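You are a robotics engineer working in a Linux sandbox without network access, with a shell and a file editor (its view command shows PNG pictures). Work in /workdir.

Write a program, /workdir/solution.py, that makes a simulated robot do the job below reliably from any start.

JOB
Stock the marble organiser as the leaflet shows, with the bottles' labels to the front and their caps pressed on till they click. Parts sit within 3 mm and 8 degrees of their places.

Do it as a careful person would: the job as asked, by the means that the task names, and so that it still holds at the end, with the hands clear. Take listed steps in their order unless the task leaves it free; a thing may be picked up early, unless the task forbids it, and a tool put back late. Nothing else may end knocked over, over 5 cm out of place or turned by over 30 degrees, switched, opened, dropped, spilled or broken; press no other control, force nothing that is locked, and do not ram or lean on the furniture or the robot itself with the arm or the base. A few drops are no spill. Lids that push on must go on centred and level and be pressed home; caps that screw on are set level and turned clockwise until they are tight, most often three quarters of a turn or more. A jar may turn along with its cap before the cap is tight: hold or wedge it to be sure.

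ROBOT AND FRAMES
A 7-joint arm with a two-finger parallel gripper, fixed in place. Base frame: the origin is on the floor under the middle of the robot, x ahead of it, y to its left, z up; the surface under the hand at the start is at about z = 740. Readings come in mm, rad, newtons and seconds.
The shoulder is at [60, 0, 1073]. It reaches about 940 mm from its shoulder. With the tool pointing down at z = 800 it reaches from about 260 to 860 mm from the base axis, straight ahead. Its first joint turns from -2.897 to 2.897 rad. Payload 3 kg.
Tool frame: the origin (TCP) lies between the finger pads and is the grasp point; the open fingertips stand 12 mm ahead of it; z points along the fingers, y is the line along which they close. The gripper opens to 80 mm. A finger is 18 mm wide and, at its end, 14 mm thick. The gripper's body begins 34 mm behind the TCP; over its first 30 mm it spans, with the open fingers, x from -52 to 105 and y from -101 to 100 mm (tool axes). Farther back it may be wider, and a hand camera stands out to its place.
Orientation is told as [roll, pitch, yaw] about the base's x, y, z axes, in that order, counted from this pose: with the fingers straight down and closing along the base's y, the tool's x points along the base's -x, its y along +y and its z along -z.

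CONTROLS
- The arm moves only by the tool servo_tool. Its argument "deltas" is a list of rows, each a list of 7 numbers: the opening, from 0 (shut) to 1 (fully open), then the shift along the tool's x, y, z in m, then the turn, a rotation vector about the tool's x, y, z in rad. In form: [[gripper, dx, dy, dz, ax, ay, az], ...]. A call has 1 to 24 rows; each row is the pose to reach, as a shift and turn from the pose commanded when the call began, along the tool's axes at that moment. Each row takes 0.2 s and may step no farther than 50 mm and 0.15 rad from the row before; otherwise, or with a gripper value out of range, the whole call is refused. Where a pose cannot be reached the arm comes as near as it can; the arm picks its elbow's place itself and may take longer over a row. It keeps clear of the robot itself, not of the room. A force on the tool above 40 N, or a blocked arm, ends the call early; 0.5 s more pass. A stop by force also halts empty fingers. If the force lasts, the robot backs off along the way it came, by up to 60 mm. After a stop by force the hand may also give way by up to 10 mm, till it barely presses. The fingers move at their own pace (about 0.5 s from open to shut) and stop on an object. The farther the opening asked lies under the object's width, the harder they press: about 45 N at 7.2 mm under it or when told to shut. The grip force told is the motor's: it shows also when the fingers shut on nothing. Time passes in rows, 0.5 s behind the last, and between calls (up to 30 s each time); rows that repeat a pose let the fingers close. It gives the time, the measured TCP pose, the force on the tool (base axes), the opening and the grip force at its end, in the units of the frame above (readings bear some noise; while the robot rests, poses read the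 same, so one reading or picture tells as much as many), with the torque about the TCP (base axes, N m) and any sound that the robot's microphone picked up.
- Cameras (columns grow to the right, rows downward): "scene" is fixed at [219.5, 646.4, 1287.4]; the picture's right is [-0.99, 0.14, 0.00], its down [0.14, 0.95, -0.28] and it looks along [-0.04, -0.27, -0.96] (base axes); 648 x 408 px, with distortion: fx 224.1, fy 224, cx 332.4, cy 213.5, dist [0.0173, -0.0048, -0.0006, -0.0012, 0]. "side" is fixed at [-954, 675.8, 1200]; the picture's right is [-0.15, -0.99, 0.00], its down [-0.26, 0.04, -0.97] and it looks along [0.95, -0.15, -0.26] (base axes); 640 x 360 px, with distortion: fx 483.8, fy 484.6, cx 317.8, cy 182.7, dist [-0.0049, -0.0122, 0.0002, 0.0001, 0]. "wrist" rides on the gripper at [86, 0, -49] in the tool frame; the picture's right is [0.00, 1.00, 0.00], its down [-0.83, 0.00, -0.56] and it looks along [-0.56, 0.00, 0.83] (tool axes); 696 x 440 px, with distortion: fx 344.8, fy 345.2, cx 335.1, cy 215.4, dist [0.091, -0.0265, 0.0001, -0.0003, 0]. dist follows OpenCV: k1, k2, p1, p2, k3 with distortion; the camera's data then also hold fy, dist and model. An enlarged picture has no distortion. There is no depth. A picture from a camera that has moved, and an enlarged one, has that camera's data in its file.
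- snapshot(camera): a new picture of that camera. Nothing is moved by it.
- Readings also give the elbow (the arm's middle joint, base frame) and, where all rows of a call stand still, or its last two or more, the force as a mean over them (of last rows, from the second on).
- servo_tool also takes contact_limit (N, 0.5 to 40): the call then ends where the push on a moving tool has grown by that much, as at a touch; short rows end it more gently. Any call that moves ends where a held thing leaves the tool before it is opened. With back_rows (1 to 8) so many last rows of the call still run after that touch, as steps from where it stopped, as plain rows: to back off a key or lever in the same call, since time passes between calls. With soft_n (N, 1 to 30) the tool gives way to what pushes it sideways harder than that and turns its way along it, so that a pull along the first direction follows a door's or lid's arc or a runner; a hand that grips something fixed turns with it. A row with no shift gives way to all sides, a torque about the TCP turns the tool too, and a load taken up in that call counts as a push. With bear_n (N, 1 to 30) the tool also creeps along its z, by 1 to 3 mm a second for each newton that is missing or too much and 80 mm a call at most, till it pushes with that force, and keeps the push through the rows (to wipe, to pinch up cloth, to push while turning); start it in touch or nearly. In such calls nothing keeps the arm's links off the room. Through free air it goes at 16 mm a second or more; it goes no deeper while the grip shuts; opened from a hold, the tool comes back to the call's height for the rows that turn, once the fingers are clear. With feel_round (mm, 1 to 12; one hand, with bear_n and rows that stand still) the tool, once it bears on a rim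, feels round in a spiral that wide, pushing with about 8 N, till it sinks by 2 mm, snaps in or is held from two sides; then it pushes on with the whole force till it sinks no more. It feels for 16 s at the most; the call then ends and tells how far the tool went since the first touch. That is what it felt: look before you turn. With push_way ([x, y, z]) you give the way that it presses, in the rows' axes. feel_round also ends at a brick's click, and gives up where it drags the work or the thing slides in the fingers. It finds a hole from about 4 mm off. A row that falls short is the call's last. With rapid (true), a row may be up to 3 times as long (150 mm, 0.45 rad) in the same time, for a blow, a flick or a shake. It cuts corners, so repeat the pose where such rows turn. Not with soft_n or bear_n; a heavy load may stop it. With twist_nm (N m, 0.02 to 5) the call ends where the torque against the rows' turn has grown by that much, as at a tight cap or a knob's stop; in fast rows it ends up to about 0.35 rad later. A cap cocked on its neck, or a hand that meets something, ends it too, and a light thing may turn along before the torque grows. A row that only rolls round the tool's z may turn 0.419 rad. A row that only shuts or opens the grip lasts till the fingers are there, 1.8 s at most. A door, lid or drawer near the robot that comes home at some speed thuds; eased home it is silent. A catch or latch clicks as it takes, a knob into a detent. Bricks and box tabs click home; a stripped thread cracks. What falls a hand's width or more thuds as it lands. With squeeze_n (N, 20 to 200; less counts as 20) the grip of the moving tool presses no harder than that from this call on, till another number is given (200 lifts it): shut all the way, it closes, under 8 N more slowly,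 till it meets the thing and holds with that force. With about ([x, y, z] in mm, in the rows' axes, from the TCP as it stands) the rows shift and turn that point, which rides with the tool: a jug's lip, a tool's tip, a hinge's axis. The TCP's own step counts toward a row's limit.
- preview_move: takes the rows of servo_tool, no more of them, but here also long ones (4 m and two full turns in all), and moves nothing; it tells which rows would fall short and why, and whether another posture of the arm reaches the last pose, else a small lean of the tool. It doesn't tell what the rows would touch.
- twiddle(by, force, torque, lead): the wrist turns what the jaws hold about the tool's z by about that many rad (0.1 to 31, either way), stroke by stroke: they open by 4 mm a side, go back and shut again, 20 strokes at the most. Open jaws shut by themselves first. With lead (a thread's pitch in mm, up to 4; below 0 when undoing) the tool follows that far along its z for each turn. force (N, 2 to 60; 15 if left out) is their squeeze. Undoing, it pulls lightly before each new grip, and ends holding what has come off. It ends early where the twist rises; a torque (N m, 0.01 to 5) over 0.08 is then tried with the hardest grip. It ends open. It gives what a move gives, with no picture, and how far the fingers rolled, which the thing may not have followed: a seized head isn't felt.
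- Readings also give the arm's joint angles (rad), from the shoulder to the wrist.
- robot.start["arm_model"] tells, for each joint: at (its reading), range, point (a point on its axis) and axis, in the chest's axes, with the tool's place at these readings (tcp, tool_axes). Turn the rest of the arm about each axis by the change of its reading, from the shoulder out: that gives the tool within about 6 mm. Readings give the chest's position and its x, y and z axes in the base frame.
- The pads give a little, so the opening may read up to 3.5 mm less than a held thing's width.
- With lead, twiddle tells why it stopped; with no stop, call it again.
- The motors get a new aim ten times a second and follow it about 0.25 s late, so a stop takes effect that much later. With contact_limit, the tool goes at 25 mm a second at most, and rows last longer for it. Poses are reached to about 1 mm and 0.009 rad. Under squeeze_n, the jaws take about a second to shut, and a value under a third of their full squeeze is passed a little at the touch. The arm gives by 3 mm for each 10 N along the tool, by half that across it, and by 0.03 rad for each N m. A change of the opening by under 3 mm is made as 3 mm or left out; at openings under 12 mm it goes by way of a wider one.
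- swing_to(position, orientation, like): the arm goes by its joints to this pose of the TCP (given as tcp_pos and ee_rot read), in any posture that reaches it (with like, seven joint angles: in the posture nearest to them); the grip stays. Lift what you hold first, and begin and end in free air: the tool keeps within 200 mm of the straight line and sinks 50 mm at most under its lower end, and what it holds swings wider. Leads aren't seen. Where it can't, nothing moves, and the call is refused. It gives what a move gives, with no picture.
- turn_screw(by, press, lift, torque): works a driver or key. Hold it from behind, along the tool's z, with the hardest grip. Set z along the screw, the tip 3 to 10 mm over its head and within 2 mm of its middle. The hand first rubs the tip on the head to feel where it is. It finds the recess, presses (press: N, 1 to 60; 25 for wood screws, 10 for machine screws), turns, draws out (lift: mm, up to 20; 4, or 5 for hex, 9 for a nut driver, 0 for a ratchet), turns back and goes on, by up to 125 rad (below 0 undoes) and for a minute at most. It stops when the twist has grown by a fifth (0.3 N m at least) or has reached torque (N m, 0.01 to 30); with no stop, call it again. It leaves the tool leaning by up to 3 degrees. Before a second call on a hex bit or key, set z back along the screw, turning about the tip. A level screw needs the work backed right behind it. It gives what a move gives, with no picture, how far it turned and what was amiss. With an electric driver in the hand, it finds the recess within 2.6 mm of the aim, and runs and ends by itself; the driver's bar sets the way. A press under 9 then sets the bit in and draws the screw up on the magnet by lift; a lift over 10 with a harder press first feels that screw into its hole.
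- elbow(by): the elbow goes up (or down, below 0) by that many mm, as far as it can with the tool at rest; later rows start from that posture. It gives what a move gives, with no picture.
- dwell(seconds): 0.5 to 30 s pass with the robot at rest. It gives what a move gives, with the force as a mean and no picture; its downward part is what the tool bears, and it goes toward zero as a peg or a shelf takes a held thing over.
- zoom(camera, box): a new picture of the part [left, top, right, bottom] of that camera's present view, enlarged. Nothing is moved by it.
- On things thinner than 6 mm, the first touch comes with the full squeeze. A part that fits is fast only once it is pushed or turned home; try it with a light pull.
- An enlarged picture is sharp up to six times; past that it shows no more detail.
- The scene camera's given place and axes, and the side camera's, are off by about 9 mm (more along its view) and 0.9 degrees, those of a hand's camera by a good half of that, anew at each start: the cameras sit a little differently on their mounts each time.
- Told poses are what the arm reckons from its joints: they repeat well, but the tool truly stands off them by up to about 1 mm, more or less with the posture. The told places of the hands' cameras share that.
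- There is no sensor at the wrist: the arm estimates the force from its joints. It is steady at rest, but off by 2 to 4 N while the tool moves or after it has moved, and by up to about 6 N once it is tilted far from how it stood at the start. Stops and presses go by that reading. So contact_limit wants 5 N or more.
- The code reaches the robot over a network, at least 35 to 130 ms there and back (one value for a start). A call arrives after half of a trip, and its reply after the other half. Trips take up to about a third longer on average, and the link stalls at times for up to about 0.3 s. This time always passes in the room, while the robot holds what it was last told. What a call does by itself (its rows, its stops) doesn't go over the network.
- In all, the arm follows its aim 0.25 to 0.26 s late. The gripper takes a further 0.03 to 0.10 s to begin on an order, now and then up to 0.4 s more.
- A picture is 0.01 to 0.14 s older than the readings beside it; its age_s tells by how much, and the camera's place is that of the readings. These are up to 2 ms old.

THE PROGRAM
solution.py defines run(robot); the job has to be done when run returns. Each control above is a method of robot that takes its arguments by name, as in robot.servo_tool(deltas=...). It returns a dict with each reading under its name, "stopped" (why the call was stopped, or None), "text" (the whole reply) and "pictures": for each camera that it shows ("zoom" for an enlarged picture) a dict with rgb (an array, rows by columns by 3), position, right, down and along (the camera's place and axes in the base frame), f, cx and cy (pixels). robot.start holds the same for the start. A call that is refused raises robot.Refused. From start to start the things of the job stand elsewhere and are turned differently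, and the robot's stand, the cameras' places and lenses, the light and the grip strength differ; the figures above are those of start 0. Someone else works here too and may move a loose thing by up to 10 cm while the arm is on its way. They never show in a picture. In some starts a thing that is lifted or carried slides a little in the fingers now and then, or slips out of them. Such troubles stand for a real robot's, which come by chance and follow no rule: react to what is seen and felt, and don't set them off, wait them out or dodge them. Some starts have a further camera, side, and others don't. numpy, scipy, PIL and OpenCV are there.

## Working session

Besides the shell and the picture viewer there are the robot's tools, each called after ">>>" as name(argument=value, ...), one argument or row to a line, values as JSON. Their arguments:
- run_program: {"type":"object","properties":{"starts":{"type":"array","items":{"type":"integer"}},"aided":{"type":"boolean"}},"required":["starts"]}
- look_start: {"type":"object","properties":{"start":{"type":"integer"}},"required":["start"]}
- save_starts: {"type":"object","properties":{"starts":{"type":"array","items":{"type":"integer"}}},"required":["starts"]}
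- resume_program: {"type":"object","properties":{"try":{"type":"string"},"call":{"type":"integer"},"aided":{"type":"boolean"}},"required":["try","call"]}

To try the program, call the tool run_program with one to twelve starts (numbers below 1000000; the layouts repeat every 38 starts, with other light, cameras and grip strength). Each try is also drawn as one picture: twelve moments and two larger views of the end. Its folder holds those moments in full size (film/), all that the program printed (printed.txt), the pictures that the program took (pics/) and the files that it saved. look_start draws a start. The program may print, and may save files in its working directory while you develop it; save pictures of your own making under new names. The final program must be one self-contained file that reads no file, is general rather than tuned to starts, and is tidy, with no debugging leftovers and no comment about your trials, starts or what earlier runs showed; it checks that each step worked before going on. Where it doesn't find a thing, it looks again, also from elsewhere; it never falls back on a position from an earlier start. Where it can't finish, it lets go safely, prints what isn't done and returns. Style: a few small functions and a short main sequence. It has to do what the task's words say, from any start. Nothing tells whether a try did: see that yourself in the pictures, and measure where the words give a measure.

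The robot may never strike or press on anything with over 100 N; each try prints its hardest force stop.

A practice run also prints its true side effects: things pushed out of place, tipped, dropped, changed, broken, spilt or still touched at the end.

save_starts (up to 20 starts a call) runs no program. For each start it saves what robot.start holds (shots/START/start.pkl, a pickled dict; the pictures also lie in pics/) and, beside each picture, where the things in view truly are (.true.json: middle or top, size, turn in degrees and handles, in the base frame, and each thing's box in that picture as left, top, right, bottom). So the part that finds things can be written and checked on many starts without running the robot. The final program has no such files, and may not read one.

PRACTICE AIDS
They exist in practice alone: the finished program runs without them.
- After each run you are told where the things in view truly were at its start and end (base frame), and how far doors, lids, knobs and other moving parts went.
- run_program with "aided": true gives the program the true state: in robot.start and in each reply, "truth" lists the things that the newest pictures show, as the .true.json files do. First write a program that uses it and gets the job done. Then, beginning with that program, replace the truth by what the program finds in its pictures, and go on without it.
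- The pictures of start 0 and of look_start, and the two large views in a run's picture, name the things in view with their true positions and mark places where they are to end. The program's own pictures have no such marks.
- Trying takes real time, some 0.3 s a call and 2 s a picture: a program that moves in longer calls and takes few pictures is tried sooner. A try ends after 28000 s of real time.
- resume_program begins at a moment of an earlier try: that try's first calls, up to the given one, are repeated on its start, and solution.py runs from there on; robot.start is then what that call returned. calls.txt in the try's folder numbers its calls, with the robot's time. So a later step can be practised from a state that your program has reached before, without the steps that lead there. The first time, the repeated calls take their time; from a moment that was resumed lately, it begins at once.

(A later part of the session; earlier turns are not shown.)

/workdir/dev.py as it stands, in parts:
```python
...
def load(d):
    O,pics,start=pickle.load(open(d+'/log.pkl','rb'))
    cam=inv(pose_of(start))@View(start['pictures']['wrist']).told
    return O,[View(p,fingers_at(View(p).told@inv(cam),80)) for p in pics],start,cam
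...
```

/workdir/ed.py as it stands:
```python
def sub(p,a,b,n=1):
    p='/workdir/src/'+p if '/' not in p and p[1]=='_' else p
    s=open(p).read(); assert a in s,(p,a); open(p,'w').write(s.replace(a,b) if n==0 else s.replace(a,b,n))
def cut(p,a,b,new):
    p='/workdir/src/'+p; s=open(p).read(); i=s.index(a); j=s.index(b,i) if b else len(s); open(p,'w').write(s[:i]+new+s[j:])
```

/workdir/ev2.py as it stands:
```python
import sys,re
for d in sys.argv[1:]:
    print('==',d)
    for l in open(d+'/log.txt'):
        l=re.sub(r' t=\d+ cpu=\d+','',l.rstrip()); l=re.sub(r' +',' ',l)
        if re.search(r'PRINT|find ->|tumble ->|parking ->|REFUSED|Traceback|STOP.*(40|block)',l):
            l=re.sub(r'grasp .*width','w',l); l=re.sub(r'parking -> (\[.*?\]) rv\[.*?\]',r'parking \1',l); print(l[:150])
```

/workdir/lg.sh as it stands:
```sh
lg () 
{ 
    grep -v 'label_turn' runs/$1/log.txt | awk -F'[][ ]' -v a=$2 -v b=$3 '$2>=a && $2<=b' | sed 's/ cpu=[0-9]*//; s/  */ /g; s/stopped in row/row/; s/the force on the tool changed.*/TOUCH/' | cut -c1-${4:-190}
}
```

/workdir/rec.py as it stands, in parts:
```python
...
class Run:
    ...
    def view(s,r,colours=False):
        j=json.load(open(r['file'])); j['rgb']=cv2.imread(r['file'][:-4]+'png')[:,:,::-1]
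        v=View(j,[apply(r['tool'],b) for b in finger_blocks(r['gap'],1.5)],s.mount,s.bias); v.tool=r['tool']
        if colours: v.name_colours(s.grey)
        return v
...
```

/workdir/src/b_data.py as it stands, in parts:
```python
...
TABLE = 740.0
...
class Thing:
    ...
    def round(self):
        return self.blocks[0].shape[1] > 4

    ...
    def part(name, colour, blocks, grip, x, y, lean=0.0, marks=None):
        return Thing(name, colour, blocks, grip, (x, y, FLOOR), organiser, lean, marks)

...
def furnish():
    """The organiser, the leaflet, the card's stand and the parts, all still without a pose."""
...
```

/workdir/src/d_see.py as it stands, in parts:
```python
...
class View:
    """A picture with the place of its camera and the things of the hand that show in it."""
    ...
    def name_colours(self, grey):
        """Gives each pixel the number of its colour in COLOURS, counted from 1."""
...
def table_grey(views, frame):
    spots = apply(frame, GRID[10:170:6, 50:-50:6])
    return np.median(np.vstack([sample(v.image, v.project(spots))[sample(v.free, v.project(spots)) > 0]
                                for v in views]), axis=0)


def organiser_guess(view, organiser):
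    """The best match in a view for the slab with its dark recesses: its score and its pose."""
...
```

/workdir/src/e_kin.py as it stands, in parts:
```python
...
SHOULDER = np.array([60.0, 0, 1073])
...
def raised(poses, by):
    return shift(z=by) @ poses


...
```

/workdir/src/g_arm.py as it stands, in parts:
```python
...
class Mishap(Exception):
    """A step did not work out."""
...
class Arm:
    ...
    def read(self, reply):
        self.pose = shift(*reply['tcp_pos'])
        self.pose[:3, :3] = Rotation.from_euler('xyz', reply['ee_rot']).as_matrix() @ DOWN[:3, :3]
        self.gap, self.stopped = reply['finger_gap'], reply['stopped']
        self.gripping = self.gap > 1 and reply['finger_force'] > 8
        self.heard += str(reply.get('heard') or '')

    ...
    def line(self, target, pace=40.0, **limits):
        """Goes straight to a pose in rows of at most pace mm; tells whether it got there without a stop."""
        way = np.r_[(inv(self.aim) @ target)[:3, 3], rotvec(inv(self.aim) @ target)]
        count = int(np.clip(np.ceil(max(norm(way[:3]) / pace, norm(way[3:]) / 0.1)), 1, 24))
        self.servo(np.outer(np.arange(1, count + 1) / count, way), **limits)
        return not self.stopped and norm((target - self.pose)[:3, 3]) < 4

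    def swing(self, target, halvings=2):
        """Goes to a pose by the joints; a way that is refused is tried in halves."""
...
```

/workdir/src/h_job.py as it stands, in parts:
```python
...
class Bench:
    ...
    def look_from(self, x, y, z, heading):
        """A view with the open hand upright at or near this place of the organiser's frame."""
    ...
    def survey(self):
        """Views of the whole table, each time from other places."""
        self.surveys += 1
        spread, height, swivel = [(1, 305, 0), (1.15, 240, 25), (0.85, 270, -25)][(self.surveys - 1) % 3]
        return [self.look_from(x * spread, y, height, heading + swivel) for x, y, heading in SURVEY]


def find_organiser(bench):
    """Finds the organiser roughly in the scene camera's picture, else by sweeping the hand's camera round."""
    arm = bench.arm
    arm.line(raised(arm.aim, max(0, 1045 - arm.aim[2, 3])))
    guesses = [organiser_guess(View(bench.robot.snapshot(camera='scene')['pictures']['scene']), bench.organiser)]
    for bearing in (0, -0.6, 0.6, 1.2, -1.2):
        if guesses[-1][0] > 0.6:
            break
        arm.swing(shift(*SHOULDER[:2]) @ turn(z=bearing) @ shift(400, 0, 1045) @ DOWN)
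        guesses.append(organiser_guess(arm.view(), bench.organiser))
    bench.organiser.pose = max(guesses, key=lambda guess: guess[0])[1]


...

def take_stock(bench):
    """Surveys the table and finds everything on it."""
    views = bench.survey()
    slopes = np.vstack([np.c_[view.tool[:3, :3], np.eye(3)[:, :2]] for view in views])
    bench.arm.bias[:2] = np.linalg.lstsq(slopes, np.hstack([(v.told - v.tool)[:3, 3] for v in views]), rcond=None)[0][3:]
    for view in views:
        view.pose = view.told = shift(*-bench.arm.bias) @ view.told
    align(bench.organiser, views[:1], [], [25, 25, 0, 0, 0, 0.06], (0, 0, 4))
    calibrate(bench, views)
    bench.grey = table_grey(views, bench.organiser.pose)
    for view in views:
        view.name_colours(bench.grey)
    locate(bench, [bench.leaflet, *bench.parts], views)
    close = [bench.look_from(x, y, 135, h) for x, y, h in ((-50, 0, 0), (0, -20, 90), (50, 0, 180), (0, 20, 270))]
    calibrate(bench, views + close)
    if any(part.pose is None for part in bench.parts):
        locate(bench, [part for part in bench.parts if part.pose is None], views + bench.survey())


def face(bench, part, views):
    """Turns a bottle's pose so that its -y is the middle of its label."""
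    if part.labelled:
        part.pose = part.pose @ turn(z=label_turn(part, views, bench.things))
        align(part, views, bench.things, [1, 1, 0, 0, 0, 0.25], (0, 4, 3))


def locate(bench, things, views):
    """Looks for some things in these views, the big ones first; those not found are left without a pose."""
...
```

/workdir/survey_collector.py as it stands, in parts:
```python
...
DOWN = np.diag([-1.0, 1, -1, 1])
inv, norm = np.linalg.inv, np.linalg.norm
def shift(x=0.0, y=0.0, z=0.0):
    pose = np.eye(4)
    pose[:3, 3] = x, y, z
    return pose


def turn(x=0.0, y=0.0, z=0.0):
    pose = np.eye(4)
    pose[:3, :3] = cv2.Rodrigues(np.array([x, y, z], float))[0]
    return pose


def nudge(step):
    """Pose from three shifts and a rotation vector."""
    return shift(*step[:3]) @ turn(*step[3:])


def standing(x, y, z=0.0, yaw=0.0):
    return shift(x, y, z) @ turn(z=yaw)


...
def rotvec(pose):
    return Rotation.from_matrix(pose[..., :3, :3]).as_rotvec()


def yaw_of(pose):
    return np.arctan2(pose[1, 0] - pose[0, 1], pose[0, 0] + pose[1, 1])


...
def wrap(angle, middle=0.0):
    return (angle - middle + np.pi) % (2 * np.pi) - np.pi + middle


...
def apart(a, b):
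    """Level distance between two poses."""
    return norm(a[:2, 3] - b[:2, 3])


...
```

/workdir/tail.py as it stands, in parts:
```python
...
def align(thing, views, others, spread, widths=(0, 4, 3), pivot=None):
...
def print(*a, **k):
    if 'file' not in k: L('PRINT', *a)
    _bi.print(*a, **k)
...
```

View /workdir/v/m.png

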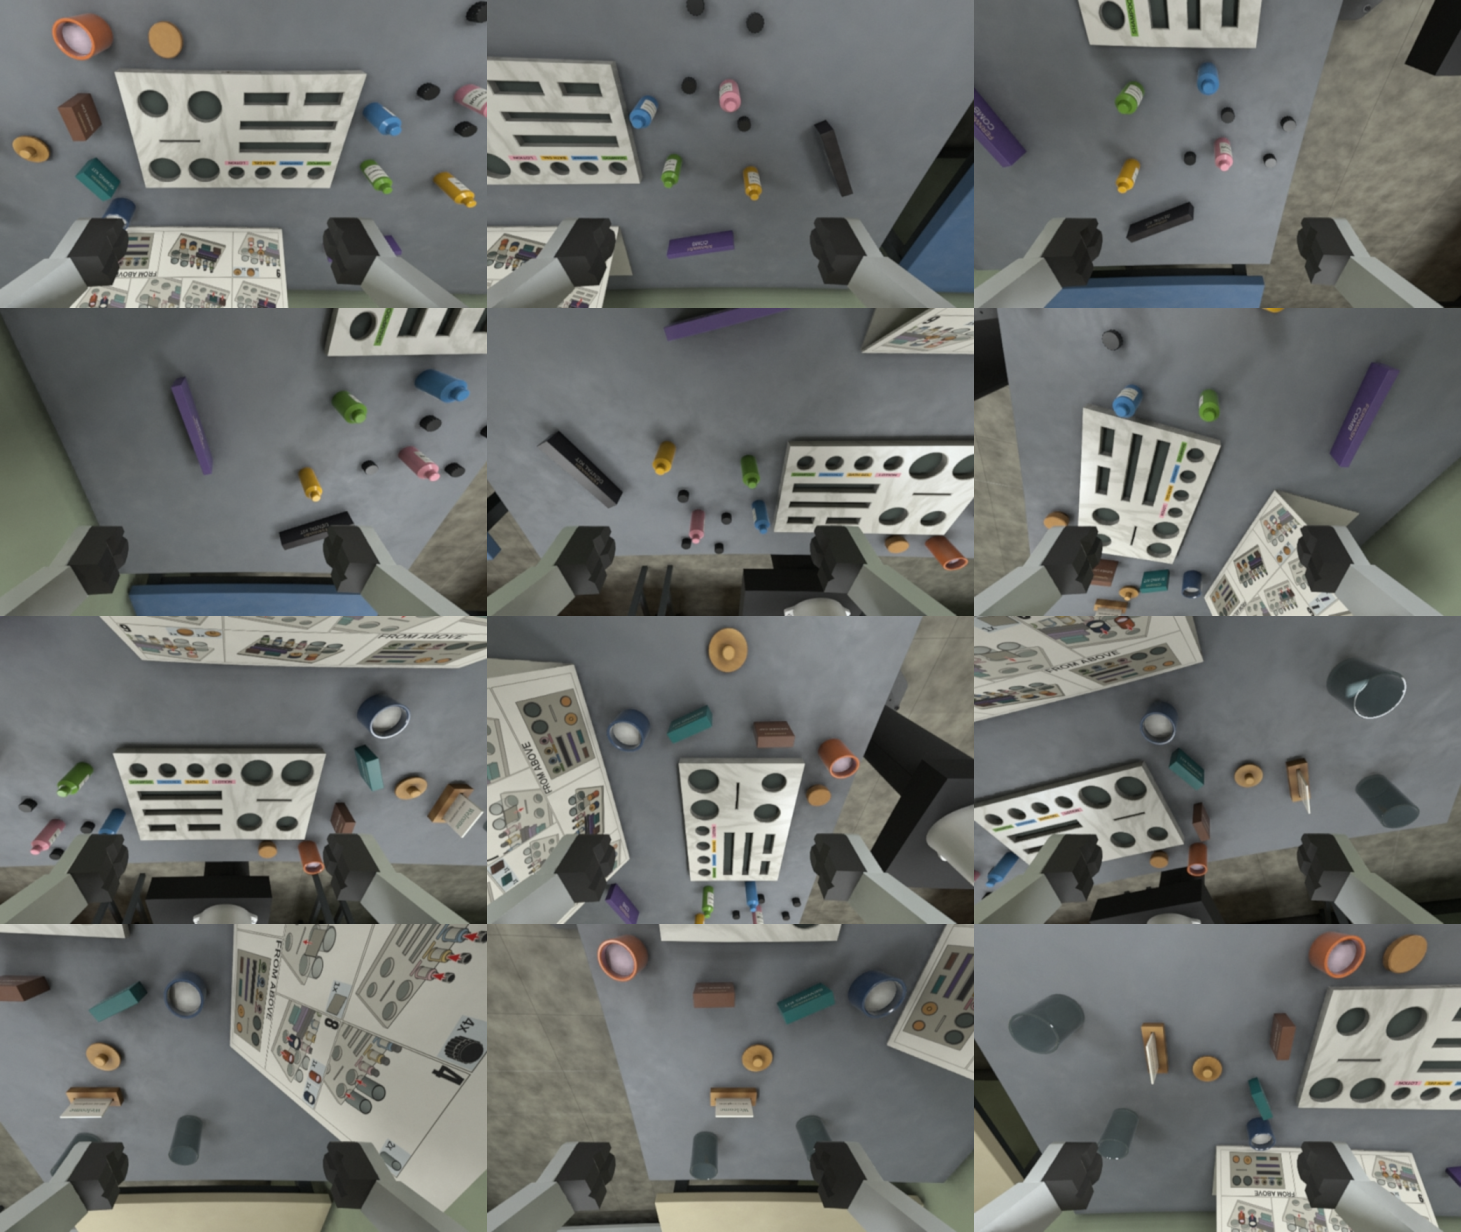

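```bash
cd /workdir && cat > t41.py <<'E'
from rec import *
def calib(d,variant):
    R=Run(d); R.mount=np.eye(4); bias=R.bias
    V=[R.view(r) for r in R.rec[:12]]
    org=furnish()[0]; org.pose=R.rec[0]['poses'][0]
    s0=align(org,V[:1],[],[25,25,0,0,0,.06],(0,0,4))
    spread=[8,8,0,0,0,.02,6,6,6,.015,.015,.015]
    out=[]
    for w in variant:
        s=align(org,V,[],spread,w); m=inv(V[0].told)@V[0].pose
        out.append(f'{s:.2f}')
    return f"{d[5:]} s0 {s0:.2f} {' '.join(out)} org {org.pose[:2,3]} {np.degrees(yaw_of(org.pose)):.1f} mount {m[:3,3]} {np.degrees(rotvec(m))}"
if __name__=='__main__':
    for v in ([(12,8,4,3)]*3,[(0,),(0,),(12,8,4,3)],[(24,16),(12,8,4,3)]): print(calib('runs/024_start34',v))
    for d in sorted(glob.glob('runs/024_*')):
        m=pickle.load(open(d+'/rec.pkl','rb'))['mount']; print(d,m[:3,3],np.degrees(rotvec(m)), [l.split(' s=')[1][:4] for l in open(d+'/log.txt') if 'align#' in l and 'organiser' in l][:3])
E
python3 t41.py
```

```text
024_start34 s0 0.88 0.53 0.53 0.53 org [518.43  -8.87] -90.0 mount [-6.68 -4.06 -6.37] [-0.2   0.8  -0.23]
024_start34 s0 0.88 0.19 0.53 0.98 org [530.48   0.34] -90.0 mount [2.03 6.08 0.16] [-0.18  0.84 -0.22]
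024_start34 s0 0.88 0.36 0.53 org [518.44  -8.86] -90.0 mount [-6.67 -4.05 -6.36] [-0.2   0.8  -0.23]
runs/024_start23 [ 4.16 -2.15  2.1 ] [ 0.14 -0.04 -0.18] ['0.91', '0.99', '0.94']
runs/024_start25 [ 4.32  3.44 -9.9 ] [ 0.44  0.05 -0.12] ['0.71', '0.99', '0.95']
runs/024_start27 [-3.29  3.07  0.73] [-0.04  0.2  -0.16] ['0.97', '0.99', '0.95']
runs/024_start28 [5.57 2.31 1.8 ] [-0.    0.08  0.16] ['0.97', '0.98', '0.93']
runs/024_start31 [ 0.54  2.24 -5.37] [-0.14 -0.32  0.16] ['0.73', '0.99', '0.95']
runs/024_start32 [ 4.73 -2.2  -2.56] [-0.12  0.32  0.23] ['0.97', '0.99', '0.95']
runs/024_start33 [ 3.01 -3.1  19.1 ] [-0.11  0.09 -0.2 ] ['0.36', '0.99', '0.95']
runs/024_start34 [0. 0. 0.] [0. 0. 0.] ['0.88', '0.53']
runs/024_start36 [0.66 1.12 9.01] [ 0.11 -0.16 -0.17] ['0.68', '0.99', '0.95']
runs/024_start37 [-3.   -0.71  5.78] [-0.19 -0.14 -0.36] ['0.86', '0.98', '0.90']
runs/024_start38 [-2.11  0.7  -5.74] [0.17 0.17 0.06] ['0.85', '0.99', '0.95']
runs/024_start39 [-2.14  3.94  2.12] [-0.22  0.12  0.06] ['0.98', '0.99', '0.95']
```

```bash
cd /workdir && cat > t42.py <<'E'
from rec import *
rng=np.random.default_rng(int(sys.argv[1]))
SP=[8,8,0,0,0,.02,6,6,6,.015,.015,.015]
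def old(org,V):
    align(org,V[:1],[],[25,25,0,0,0,.06],(0,0,4))
    return align(org,V,[],SP,(12,8,4,3)),1
def retry(org,V):
    align(org,V[:1],[],[25,25,0,0,0,.06],(0,0,4))
    for k in range(8):
        s=align(org,V,[],[10,10,0,0,0,.02,8,8,14,.01,.01,.01],(0,0,12,8,4,3)[2*(k==0):])
        if s>.8: break
    return s,k+1
def staged(org,V):
    align(org,V[:1],[],[25,25,0,0,0,.06,0,0,20],(0,0,4))
    m=inv(V[0].told)@V[0].pose
    for v in V: v.pose=v.told@m
    for k in range(8):
        align(org,V,[],[14,14,0,0,0,0,12,12,6],(0,0))
        s=align(org,V,[],SP,(12,8,4,3))
        if s>.8: break
    return s,k+1
ds=[d for d in sorted(glob.glob('runs/024_*')+glob.glob('runs/020_*')+glob.glob('runs/021_*'))]
res={}
for d in ds[int(sys.argv[1])%2::2]:
    R=Run(d)
    if 'start34' in d: R.mount=nudge([2.03,6.08,.16,*np.radians([-.18,.84,-.22])]); R.org=standing(530.5,.3,TABLE,-np.pi/2)
    V=[R.view(r) for r in R.rec[:12]]; true=[v.pose for v in V]
    for k in range(3):
        err=nudge(rng.normal(0,[5,5,11,.008,.008,.008])); guess=R.org@standing(*rng.normal(0,9,2),0,rng.normal(0,.02))
        for f in (old,retry,staged):
            for v,p in zip(V,true): v.pose=v.told=p@err
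            org=furnish()[0]; org.pose=guess; t=time.time()
            s,n=f(org,V); ok=s>.8 and apart(org.pose,R.org)<1.5
            res.setdefault(f.__name__,[]).append((ok,n,time.time()-t))
            if not ok: print(d[5:],f.__name__,f'{s:.2f}',err[:3,3],np.degrees(rotvec(err)),flush=True)
for k,v in res.items(): print(k,len(v),np.mean(v,0),np.max(v,0))
E
export OMP_NUM_THREADS=1 OPENBLAS_NUM_THREADS=1; (python3 t42.py 0 > /tmp/o0 &  python3 t42.py 1 > /tmp/o1; wait); cat /tmp/o0 /tmp/o1
```

```text
020_start11 old 0.53 [-6.33 -3.12  0.45] [-1.07 -0.1  -0.57]
020_start16 old 0.52 [-3.27 -0.65  8.62] [ 0.68 -0.58  0.69]
021_start1 old 0.46 [-1.44  7.87 -4.76] [-0.34  0.11  0.47]
024_start23 old 0.52 [-11.25   1.93  -6.4 ] [ 0.05 -0.03  0.09]
024_start23 old 0.51 [-7.11  1.29 -6.25] [-0.47 -0.48  0.12]
024_start27 old 0.50 [ 5.21  7.01 12.65] [-1.08  0.56  0.16]
024_start33 old 0.46 [ -2.37  -9.72 -14.39] [ 0.5  -0.02 -0.13]
024_start33 old 0.54 [-2.36  2.93 -7.3 ] [-0.28 -0.74  0.33]
024_start36 old 0.49 [-0.04 -2.81 -9.54] [ 1.41 -0.04 -0.92]
024_start36 retry 0.49 [-0.04 -2.81 -9.54] [ 1.41 -0.04 -0.92]
024_start36 old 0.48 [ -6.28  -5.91 -19.45] [-0.44 -1.42 -0.52]
024_start38 old 0.56 [-2.44  8.8   2.19] [-0.18  1.17 -0.15]
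024_start38 retry 0.56 [-2.44  8.8   2.19] [-0.18  1.17 -0.15]
old 30 [0.63 1.   0.58] [1.   1.   0.65]
retry 30 [0.93 1.77 1.94] [ 1.    8.   13.84]
staged 30 [1.  1.  1.9] [1.   1.   2.18]
020_start12 old 0.54 [1.73 4.11 3.63] [-0.6   0.41  0.2 ]
020_start12 retry 0.54 [1.73 4.11 3.63] [-0.6   0.41  0.2 ]
020_start18 old 0.53 [-2.11  1.07  2.39] [ 0.97 -0.51 -0.17]
020_start18 old 0.53 [-2.57 -8.24  1.84] [ 0.05 -0.56 -0.31]
021_start2 old 0.49 [  0.97  -8.15 -13.15] [ 0.41  0.31 -0.29]
024_start25 old 0.50 [ 2.35 -5.17  7.32] [ 0.7  -0.7  -1.13]
024_start25 old 0.52 [-6.25  2.94 -9.25] [-0.23 -0.16  0.24]
024_start32 old 0.52 [  2.47   0.81 -10.25] [ 1.32  0.4  -0.52]
024_start34 old 0.42 [ 0.84 -2.3  13.49] [ 0.44 -1.24  0.02]
024_start34 old 0.25 [ 2.74 -5.33 20.11] [ 0.93 -0.49  0.17]
024_start34 old 0.54 [ 9.34 -4.85 -3.26] [ 0.23 -0.3  -0.11]
024_start39 old 0.42 [-8.03  9.06 -6.63] [-0.71  0.28 -0.16]
024_start39 old 0.47 [  3.1   -8.8  -11.34] [ 0.02 -0.62  0.01]
old 30 [0.6  1.   0.58] [1.   1.   0.69]
retry 30 [0.97 1.67 1.77] [ 1.    8.   13.27]
staged 30 [1.   1.   1.89] [1.   1.   2.33]
```

```bash
cd /workdir && cat > t43.py <<'E'
from rec import *
for d in sorted(glob.glob('runs/024_*')+glob.glob('runs/020_*')):
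    R=Run(d); f=sorted(glob.glob(d+'/pics/*_scene.json'))[1]
    j=json.load(open(f)); j['rgb']=cv2.imread(f[:-4]+'png')[:,:,::-1]
    s,p=organiser_guess(View(j),furnish()[0]); R.mount=np.eye(4)
    w=[organiser_guess(R.view(r),furnish()[0]) for r in (R.rec[0],R.rec[1],R.rec[3],R.rec[9])]
    print(d[5:],f'{s:.2f} off {apart(p,R.org):.0f} {np.degrees(wrap(yaw_of(p)-yaw_of(R.org))):.0f} |',*[f'{s:.2f}:{apart(p,R.org):.0f}' for s,p in w])
E
python3 t43.py
```

```text
020_start11 0.83 off 10 -0 | 0.68:5 0.29:505 0.28:443 0.30:457
020_start12 0.74 off 19 -0 | 0.80:1 0.30:446 0.25:589 0.26:798
020_start16 0.82 off 5 -0 | 0.84:1 0.29:1 0.24:356 0.25:459
020_start18 0.73 off 12 -0 | 0.81:8 0.33:416 0.23:427 0.29:831
020_start24 0.73 off 32 -0 | 0.82:5 0.38:1 0.27:521 0.25:582
020_start30 0.80 off 3 -0 | 0.83:7 0.33:10 0.25:327 0.27:403
024_start23 0.87 off 6 0 | 0.85:6 0.30:7 0.27:217 0.27:833
024_start25 0.81 off 20 -0 | 0.77:6 0.32:2 0.30:217 0.28:822
024_start27 0.78 off 9 0 | 0.77:5 0.32:6 0.28:449 0.33:455
024_start28 0.78 off 10 0 | 0.82:9 0.33:5 0.26:595 0.27:671
024_start31 0.84 off 22 0 | 0.78:7 0.30:269 0.26:345 0.27:419
024_start32 0.79 off 16 0 | 0.79:6 0.28:165 0.26:708 0.28:461
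024_start33 0.84 off 2 0 | 0.62:7 0.29:453 0.26:410 0.25:356
024_start34 0.74 off 15 0 | 0.76:2 0.30:2 0.28:385 0.29:439
024_start36 0.86 off 9 0 | 0.80:4 0.27:4 0.25:518 0.26:458
024_start37 0.85 off 15 0 | 0.82:6 0.31:8 0.26:344 0.28:464
024_start38 0.82 off 20 -0 | 0.79:3 0.31:3 0.25:669 0.30:842
024_start39 0.81 off 16 -0 | 0.80:6 0.34:9 0.30:373 0.27:410
```

```bash
cd /workdir && python3 - <<'E'
from ed import *
cut('h_job.py','def find_organiser(bench):','def face(bench','''def glimpses(bench):
    """Views that may show the organiser: the scene camera's, then the hand's as it sweeps round."""
    arm = bench.arm
    arm.line(raised(arm.aim, max(0, 1045 - arm.aim[2, 3])))
    yield View(bench.robot.snapshot(camera='scene')['pictures']['scene'])
    for bearing in (0, -0.6, 0.6, 1.2, -1.2, 0.3, -0.3, 0.9, -0.9):
        arm.swing(shift(*SHOULDER[:2]) @ turn(z=bearing) @ shift(400, 0, 1045) @ DOWN)
        yield arm.view()


def calibrate(bench, views, spread=(8, 8, 0, 0, 0, 0.02, 6, 6, 6, 0.015, 0.015, 0.015), widths=(12, 8, 4, 3)):
    """Fits the organiser's pose and the way the hand's camera sits on its mount to the slab's edges."""
    for view in views:
        view.pose = view.told @ bench.arm.mount
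    share = align(bench.organiser, views, bench.things, spread, widths)
    bench.arm.mount = inv(views[0].told) @ views[0].pose
    return share


def unbias(arm, views):
    """Takes out the level offset that the camera's told place has in all postures alike."""
    slopes = np.vstack([np.c_[view.tool[:3, :3], np.eye(3)[:, :2]] for view in views])
    offsets = np.hstack([(view.told - view.tool)[:3, 3] for view in views])
    bias = np.r_[np.linalg.lstsq(slopes, offsets, rcond=None)[0][3:], 0]
    arm.bias = arm.bias + bias
    for view in views:
        view.told = shift(*-bias) @ view.told


def find_organiser(bench):
    """Finds the organiser; returns a survey of the table round it."""
    for glimpse in glimpses(bench):
        score, bench.organiser.pose = organiser_guess(glimpse, bench.organiser)
        if score > 0.5:
            views = bench.survey()
            unbias(bench.arm, views)
            calibrate(bench, views[:1], [35, 35, 0, 0, 0, 0.06, 0, 0, 20], (0, 0, 0, 4))
            for _ in range(4):
                calibrate(bench, views, [14, 14, 0, 0, 0, 0, 12, 12, 6], (0, 0))
                if calibrate(bench, views) > 0.8:
                    return views
            bench.arm.mount = np.eye(4)
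    raise Mishap('the organiser was not found')


def take_stock(bench):
    """Surveys the table and finds everything on it."""
    views = find_organiser(bench)
    bench.grey = table_grey(views, bench.organiser.pose)
    for view in views:
        view.name_colours(bench.grey)
    locate(bench, [bench.leaflet, *bench.parts], views)
    close = [bench.look_from(x, y, 135, h) for x, y, h in ((-50, 0, 0), (0, -20, 90), (50, 0, 180), (0, 20, 270))]
    calibrate(bench, views + close)
    if any(part.pose is None for part in bench.parts):
        locate(bench, [part for part in bench.parts if part.pose is None], views + bench.survey())


''')
sub('h_job.py','''        find_organiser(bench)
        take_stock(bench)''','''        take_stock(bench)''')
s=open('t42.py').read()
s=s.replace("[25,25,0,0,0,.06,0,0,20],(0,0,4)","[35,35,0,0,0,.06,0,0,20],(0,0,0,4)").replace("(old,retry,staged)","(staged,)").replace("rng.normal(0,9,2)","rng.normal(0,15,2)").replace("range(3):","range(8):")
open('t42.py','w').write(s)
E
export OMP_NUM_THREADS=1 OPENBLAS_NUM_THREADS=1; (python3 t42.py 2 > /tmp/o0 &  python3 t42.py 3 > /tmp/o1; wait); cat /tmp/o0 /tmp/o1; python3 ev2.py runs/024_start31 runs/024_start33 runs/024_start32 runs/024_start25
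```

```text
024_start27 staged 0.57 [-10.81  -0.6    0.07] [ 0.2  -0.76 -0.03]
staged 80 [0.99 1.09 2.2 ] [ 1.    8.   12.85]
024_start39 staged 0.38 [12.86  4.61 25.66] [ 0.08 -0.15  0.61]
staged 80 [0.99 1.09 2.23] [ 1.    8.   13.34]
== runs/024_start31
[60] PRINT conditioner bottle: stopped while lifting (stopped in row 5: the held thing left the tool; the commanded pose is now the measured one)
[79] find -> conditioner bottle mid [294.6 552.9 773.4] tilt 0 low 1
[91] PRINT conditioner bottle: it slipped out
[411] PRINT sewing kit: it does not go in
[411] parking [166.4 491.7 739.7] tilt 0 tool tilt 15
[436] find -> sewing kit mid [163.4 493.6 761.8] tilt 0 low 0
[507] PRINT bath salts jar: stopped while lifting (stopped in row 5: the held thing left the tool; the commanded pose is now the measured one)
[526] find -> bath salts jar mid [793.2 208.2 761. ] tilt 90 low -0
[526] tumble -> tool tilt 12 w 42 open 58
[533] parking [711.3 240. 745.5] tilt 18 tool tilt 60
[558] find -> bath salts jar mid [711.7 241.3 767.2] tilt 0 low 1
[588] PRINT bamboo lid: stopped on the way (stopped in row 4: the held thing left the tool; the commanded pose is now the measured one)
[607] find -> bamboo lid mid [651.9 130.1 751.7] tilt 1 low -0
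[670] PRINT The organiser is stocked.
[670] PRINT calls 670 sim 1200.7 cpu 129
== runs/024_start33
[60] PRINT conditioner bottle: stopped while lifting (stopped in row 5: the held thing left the tool; the commanded pose is now the measured one)
[79] find -> conditioner bottle mid [257.2 431.8 754. ] tilt 90 low -0
[79] tumble -> tool tilt 18 w 28 open 44
[86] parking [ 38.8 589.7 741.4] tilt 12 tool tilt 60
[113] find -> conditioner bottle mid [ 37.7 589.1 773.4] tilt 0 low 1
[342] PRINT dental kit: the fingers closed to 0.6 mm
[360] find -> dental kit mid [256.1 713.7 757. ] tilt 0 low 0
[578] PRINT The organiser is stocked.
[578] PRINT calls 578 sim 1038.2 cpu 98
== runs/024_start32
[348] PRINT sewing kit: things have moved
[366] find -> sewing kit mid [ 618.6 -172.8 762.1] tilt 0 low 0
[369] PRINT sewing kit: things have moved
[387] find -> sewing kit mid [ 618.7 -172.9 762. ] tilt 0 low 0
[544] PRINT The organiser is stocked.
[544] PRINT calls 544 sim 914.0 cpu 69
== runs/024_start25
[355] PRINT sewing kit: stopped on the way (stopped in row 5: the held thing left the tool; the commanded pose is now the measured one)
[374] find -> sewing kit mid [751.5 263.2 748.2] tilt 91 low -1
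[374] tumble -> tool tilt 31 w 64 open 80
[381] parking [238.5 707.4 740.2] tilt 3 tool tilt 57
[407] find -> sewing kit mid [238.2 707.8 761.7] tilt 0 low 0
[552] PRINT The organiser is stocked.
[552] PRINT calls 552 sim 889.5 cpu 69
```

```bash
cd /workdir && . ./lg.sh; lg 024_start32 344 349 170 | tail -14; echo; lg 024_start32 366 370 170 | tail -12; echo;  lg 024_start32 387 391 170 | tail -12; echo ; lg 024_start31 394 411 190
```

```text
[344 t=580] in_place -> True
[344 t=580] STOCK sewing kit
[344 t=580] choose -> staged=False grasp [ 0. 0. 34.] rpy[0. 0. 0.] open 34 target [-38. -70. 6.] rv[ 0. 0. 180.]
[344 t=580] TAKE sewing kit
[345 t=582] servo 1 {'squeeze_n': 20} [391.7 159.2 882.1] [-0.1 -0.1 35.2] F [-1.4 0.3 0.4] gap 33.8 0.1 
[346 t=585] swing 0 [ 618.5 -173.6 860.1] [0.3 0. 1.8] F [-2.2 0.7 -0.7] gap 33.8 0.1 
[347 t=586] servo 2 [ 618. -172.8 834. ] [0.2 0. 1.8] F [-0.1 0.9 -1.6] gap 33.8 0.0 
[348 t=586] snapshot wrist
[348 t=586] align#72 sewing kit n=1 s=0.91 d=[ 0.5 0. -0. ] rv[ 0. 0. -0.2] -> [ 618.8 -172.9 740. ] rv[0. 0. 1.6]
[348 t=586] strays -> ['cotton pad jar']
[348 t=586] PRINT sewing kit: things have moved
[348 t=586] RECOVER
[349 t=588] servo 6 [ 617.7 -172.8 893.9] [0.2 0. 1.9] F [-1.6 0.5 -0.8] gap 33.8 0.1 
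[349 t=588] SEARCH sewing kit

[366 t=619] find -> sewing kit mid [ 618.6 -172.8 762.1] tilt 0 low 0
[366 t=619] choose -> staged=False grasp [ 0. 0. 34.] rpy[ 0. 0. 180.] open 34 target [-38. -70. 6.] rv[0. 0. 0.]
[366 t=619] TAKE sewing kit
[367 t=624] servo 1 {'squeeze_n': 20} [ 622.8 -208.4 892. ] [ 0.1 0.2 96.4] F [-2.8 -0.1 -0.1] gap 33.8 0.0 
[368 t=627] swing 0 [ 618.8 -172.8 834.5] [ 0. -0.4 1.6] F [-2.5 1.1 -0.8] gap 33.8 0.2 
[369 t=627] snapshot wrist
[369 t=627] align#73 sewing kit n=1 s=0.92 d=[ 0.4 -0.3 -0.1] rv[ 0. -0. -0.2] -> [ 619.1 -173.1 740.1] rv[ 0.3 -0. -178.5]
[369 t=627] strays -> ['cotton pad jar']
[369 t=627] PRINT sewing kit: things have moved
[369 t=627] RECOVER
[370 t=629] servo 6 [ 618.3 -172.9 893.9] [-0.1 -0.3 1.7] F [-1.6 0.2 -3.1] gap 33.8 0.0 
[370 t=629] SEARCH sewing kit

[387 t=660] snapshot wrist
[387 t=660] any_way_up -> sewing kit n=8 s=0.95 mid [ 618.7 -172.9 762. ] tilt 0 low 0
[387 t=660] find -> sewing kit mid [ 618.7 -172.9 762. ] tilt 0 low 0
[387 t=660] choose -> staged=False grasp [ 0. 0. 34.] rpy[0. 0. 0.] open 34 target [-38. -70. 6.] rv[ 0. 0. 180.]
[387 t=660] TAKE sewing kit
[388 t=664] servo 1 {'squeeze_n': 20} [ 595.4 -200.3 892.1] [-0.1 0. 49.7] F [-0.6 2. -0.7] gap 33.9 0.0 
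[389 t=667] swing 0 [ 618.5 -173.5 833.9] [-0.2 -0.1 1.5] F [-2.4 0.5 0.7] gap 33.9 0.0 
[390 t=667] snapshot wrist
[390 t=667] align#74 sewing kit n=1 s=0.92 d=[ 0.4 -0. 0. ] rv[-0. 0. -0.2] -> [ 619.1 -173. 740.1] rv[-0.1 -0.1 1.6]
[391 t=670] servo 12 {'contact_limit': 7} [ 618.6 -172.9 774.2] [-0.2 -0.2 1.6] F [-2. -0.4 -0.5] gap 33.9 0.0 

[394 t=693] servo 5 [872.3 197.2 841.6] [ 0.1 15.1 -169. ] F [ 1.5 -1.1 -1.8] gap 17.3 17.3 
[394 t=693] SET_IN sewing kit
[395 t=694] servo 4 [873. 197.6 910.5] [ 0.1 15. -169.1] F [-1.9 0.1 -1.1] gap 17.3 17.3 
[396 t=698] servo 15 [619.7 363.1 934.9] [ 1. 10.1 160.6] F [ 1.2 -0.8 0.7] gap 17.3 17.8 
[397 t=701] servo 14 [324.9 325.4 910.7] [ 0.1 15.2 135. ] F [-0.7 -0.2 -0.3] gap 17.3 16.9 
[398 t=703] servo 4 [325.4 325.7 834. ] [ -0.2 15. 134.9] F [0.3 0.9 1.5] gap 17.3 17.2 
[399 t=703] snapshot wrist
[399 t=703] align#82 organiser n=1 s=0.86 d=[ 0.2 -0.3 -0. ] rv[0. 0. 0.] -> [410.2 339.2 740. ] rv[ 0. 0. -45.]
[399 t=703] SINK
[400 t=704] servo 2 [325.4 325.5 818.9] [ -0.2 15. 134.9] F [-0.1 -0.2 -1.5] gap 17.3 17.4 
[400 t=704] resid [0.42 0.34 0.61]
[401 t=706] servo 4 {'contact_limit': 7} [324.6 324.5 803.6] [ -0.2 15. 134.9] F [-2.1 -1.3 1.3] gap 17.3 17.2 
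[401 t=706] resid [ 0.04 -0.31 0.31]
[402 t=707] servo 13 {'contact_limit': 6} [324.7 325. 800.5] [ -0.2 15. 135. ] F [-0.6 -1. 1.2] gap 17.3 16.9 STOP row 4: TOUCH
[402 t=707] resid [0.15 0.21 0. ]
[402 t=707] sink -> 12.210664243819792
[403 t=708] servo 4 [324.1 325.1 816.2] [ -0.2 15. 134.9] F [-1. -2.5 -1.3] gap 17.3 17.8 
[404 t=709] servo 2 [324.4 324.8 833.2] [ -0.1 15. 134.9] F [-0.8 -0.7 -2.1] gap 17.3 17.0 
[405 t=709] snapshot wrist
[405 t=709] align#83 organiser n=1 s=0.84 d=[-0.1 0.5 -0.1] rv[ 0. 0. -0.] -> [410.5 339.6 739.9] rv[ 0. 0. -45.]
[405 t=709] SINK
[406 t=711] servo 2 [325. 325.6 818.5] [ -0.2 15. 134.9] F [-0.6 -1.9 2.1] gap 17.3 17.0 
[406 t=711] resid [-0.26 -0.03 0.29]
[407 t=712] servo 4 {'contact_limit': 7} [325.3 326.1 803.6] [ -0.2 15. 134.9] F [-0.6 -0.6 1.1] gap 17.3 16.9 
[407 t=712] resid [-0.23 0.44 0.39]
[408 t=714] servo 12 {'contact_limit': 6} [325.3 326.1 800.5] [ -0.2 15. 135. ] F [0.3 0.2 1.1] gap 17.3 17.1 STOP row 4: TOUCH
[408 t=714] resid [-0.21 0.46 0. ]
[409 t=730] servo 3 {'bear_n': 8, 'feel_round': 4, 'push_way': [-0.259012816398972, 0.0038634852357302546, 0.9658661576134167]} [329.4 322.6 795.1] [ 0.1 15.5 134.7] F [ 0.6 -2.1 0.5] gap 17
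[409 t=730] sink -> 6.98646850665898
[410 t=732] servo 4 [329.5 322.6 809.7] [ 0. 15.4 134.8] F [ 1.1 -0.3 -1.2] gap 17.3 17.2 
[411 t=733] servo 3 [325.2 325.3 833.6] [ 0. 14.8 134.8] F [ 0.6 -0.1 -0.6] gap 17.3 18.0 
[411 t=733] PRINT sewing kit: it does not go in
[411 t=733] RECOVER
[411 t=733] PARK
[411 t=733] parking -> [166.4 491.7 739.7] rv[ 0. 0. -20.] tilt 0 tool tilt 15
```

```bash
cd /workdir && python3 -c "
import cv2,numpy as np
a=[cv2.imread(f'runs/024_start31/a{n:03d}.jpg') for n in (81,82)]+[cv2.imread(f'runs/024_start32/a{n:03d}.jpg') for n in (72,74)]
cv2.imwrite('v/a.png',cv2.resize(np.vstack([np.hstack(a[:2]),np.hstack(a[2:])]),None,fx=.62,fy=.62,interpolation=cv2.INTER_AREA))"; . ./lg.sh; lg 024_start31 386 394 190 | tail -16
```

```text
[386 t=679] servo 1 {'squeeze_n': 20} [270.5 354.5 881.9] [ 0.1 0.2 79.8] F [-1.2 2.8 -0.6] gap 33.9 0.0 
[387 t=680] servo 3 [270.4 354.1 935.5] [ 0.1 0. 79.8] F [-0.4 -0.9 -0.8] gap 33.9 0.1 
[388 t=684] swing 0 [872.8 197.7 934.8] [ 0.1 15.1 -169. ] F [-1.3 0.5 0.1] gap 33.9 0.0 
[389 t=686] servo 5 [872.7 197.9 842.4] [ 0. 15.1 -169. ] F [-1. 1.8 -1.5] gap 33.9 0.0 
[390 t=686] snapshot wrist
[390 t=686] align#80 sewing kit n=1 s=0.79 d=[ 0.2 -0.1 -0.1] rv[0. 0. 0.1] -> [884.6 199.8 739.9] rv[ 0. 0. 11.1]
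[391 t=690] servo 13 {'contact_limit': 7} [872.4 197.4 782.1] [ 0.1 15.1 -169. ] F [-1.2 0.7 0.3] gap 33.9 0.0 
[392 t=690] snapshot wrist
[392 t=690] align#81 sewing kit n=2 s=0.82 d=[-0.1 0. 0. ] rv[ 0. 0. -0.3] -> [884.5 199.8 740. ] rv[ 0. 0. 10.8]
[393 t=691] servo 1 {'squeeze_n': 20} [872.4 197.4 782.3] [ 0.1 15.1 -169. ] F [-1.2 0.9 0.4] gap 17.3 17.4 
[394 t=693] servo 5 [872.3 197.2 841.6] [ 0.1 15.1 -169. ] F [ 1.5 -1.1 -1.8] gap 17.3 17.3 
[394 t=693] SET_IN sewing kitTraceback (most recent call last):
  File "<string>", line 4, in <module>
    cv2.imwrite('v/a.png',cv2.resize(np.vstack([np.hstack(a[:2]),np.hstack(a[2:])]),None,fx=.62,fy=.62,interpolation=cv2.INTER_AREA))
                                     ~~~~~~~~~^^^^^^^^^^^^^^^^^^^^^^^^^^^^^^^^^^^^^
    return _nx.concatenate(arrs, 0, dtype=dtype, casting=casting)
           ~~~~~~~~~~~~~~~^^^^^^^^^^^^^^^^^^^^^^^^^^^^^^^^^^^^^^^
ValueError: all the input array dimensions except for the concatenation axis must match exactly, but along dimension 1, the array at index 0 has size 4176 and the array at index 1 has size 2784
```

View /workdir/v/a.png

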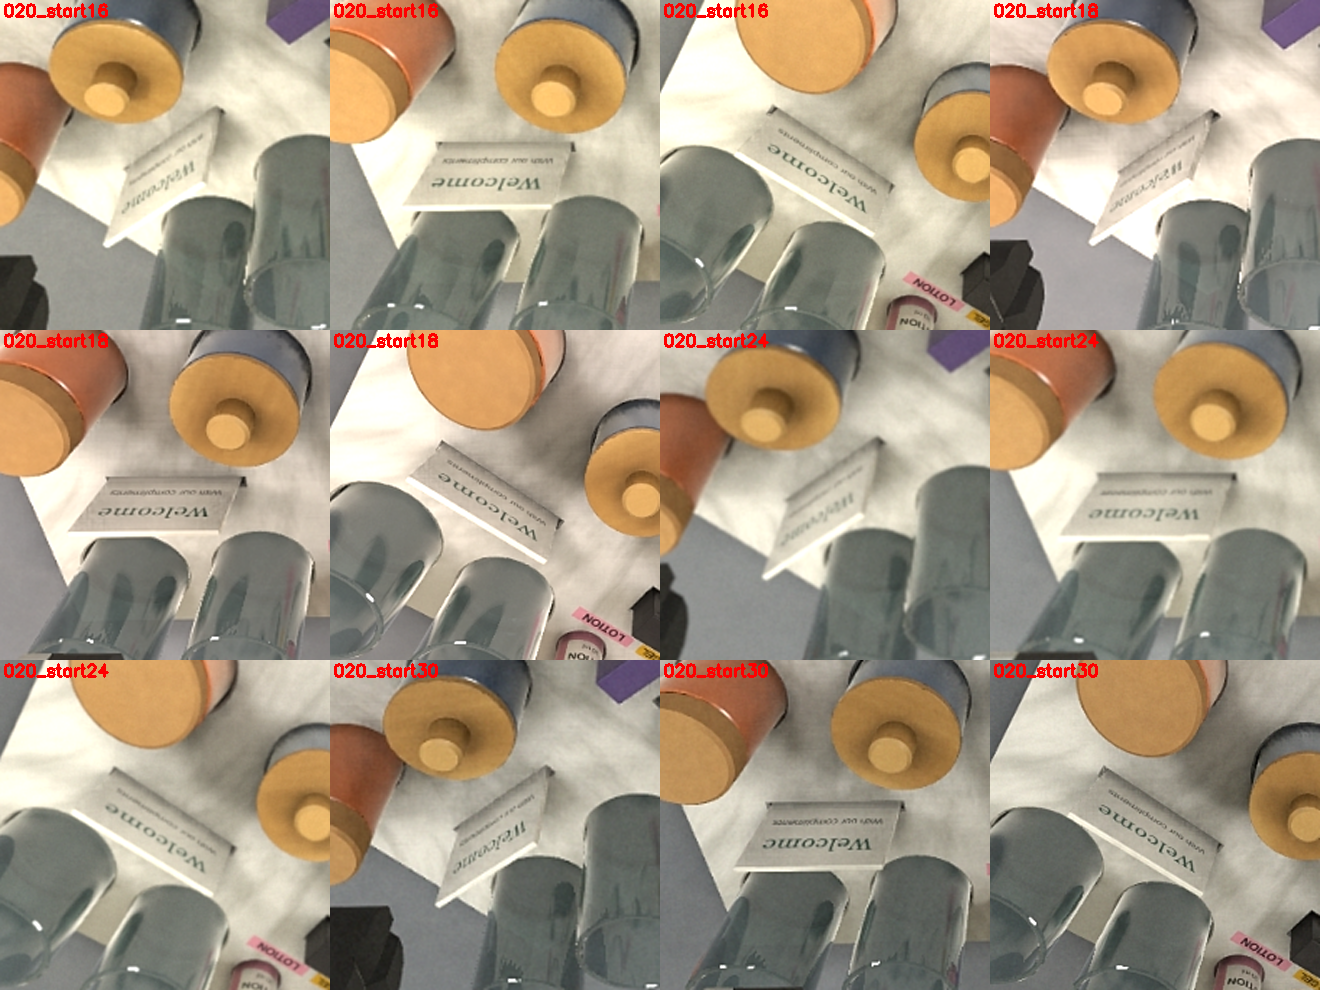

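```bash
cd /workdir && python3 -c "
import cv2,numpy as np
a=[cv2.imread(f'runs/024_start31/a{n:03d}.jpg')[:,-1392:] for n in (81,82)]+[cv2.imread(f'runs/024_start32/a{n:03d}.jpg') for n in (72,74)]
cv2.imwrite('v/a.png',cv2.resize(np.vstack([np.hstack(a[:2]),np.hstack(a[2:])]),None,fx=.55,fy=.55,interpolation=cv2.INTER_AREA))"
```

```text
(no output)
```

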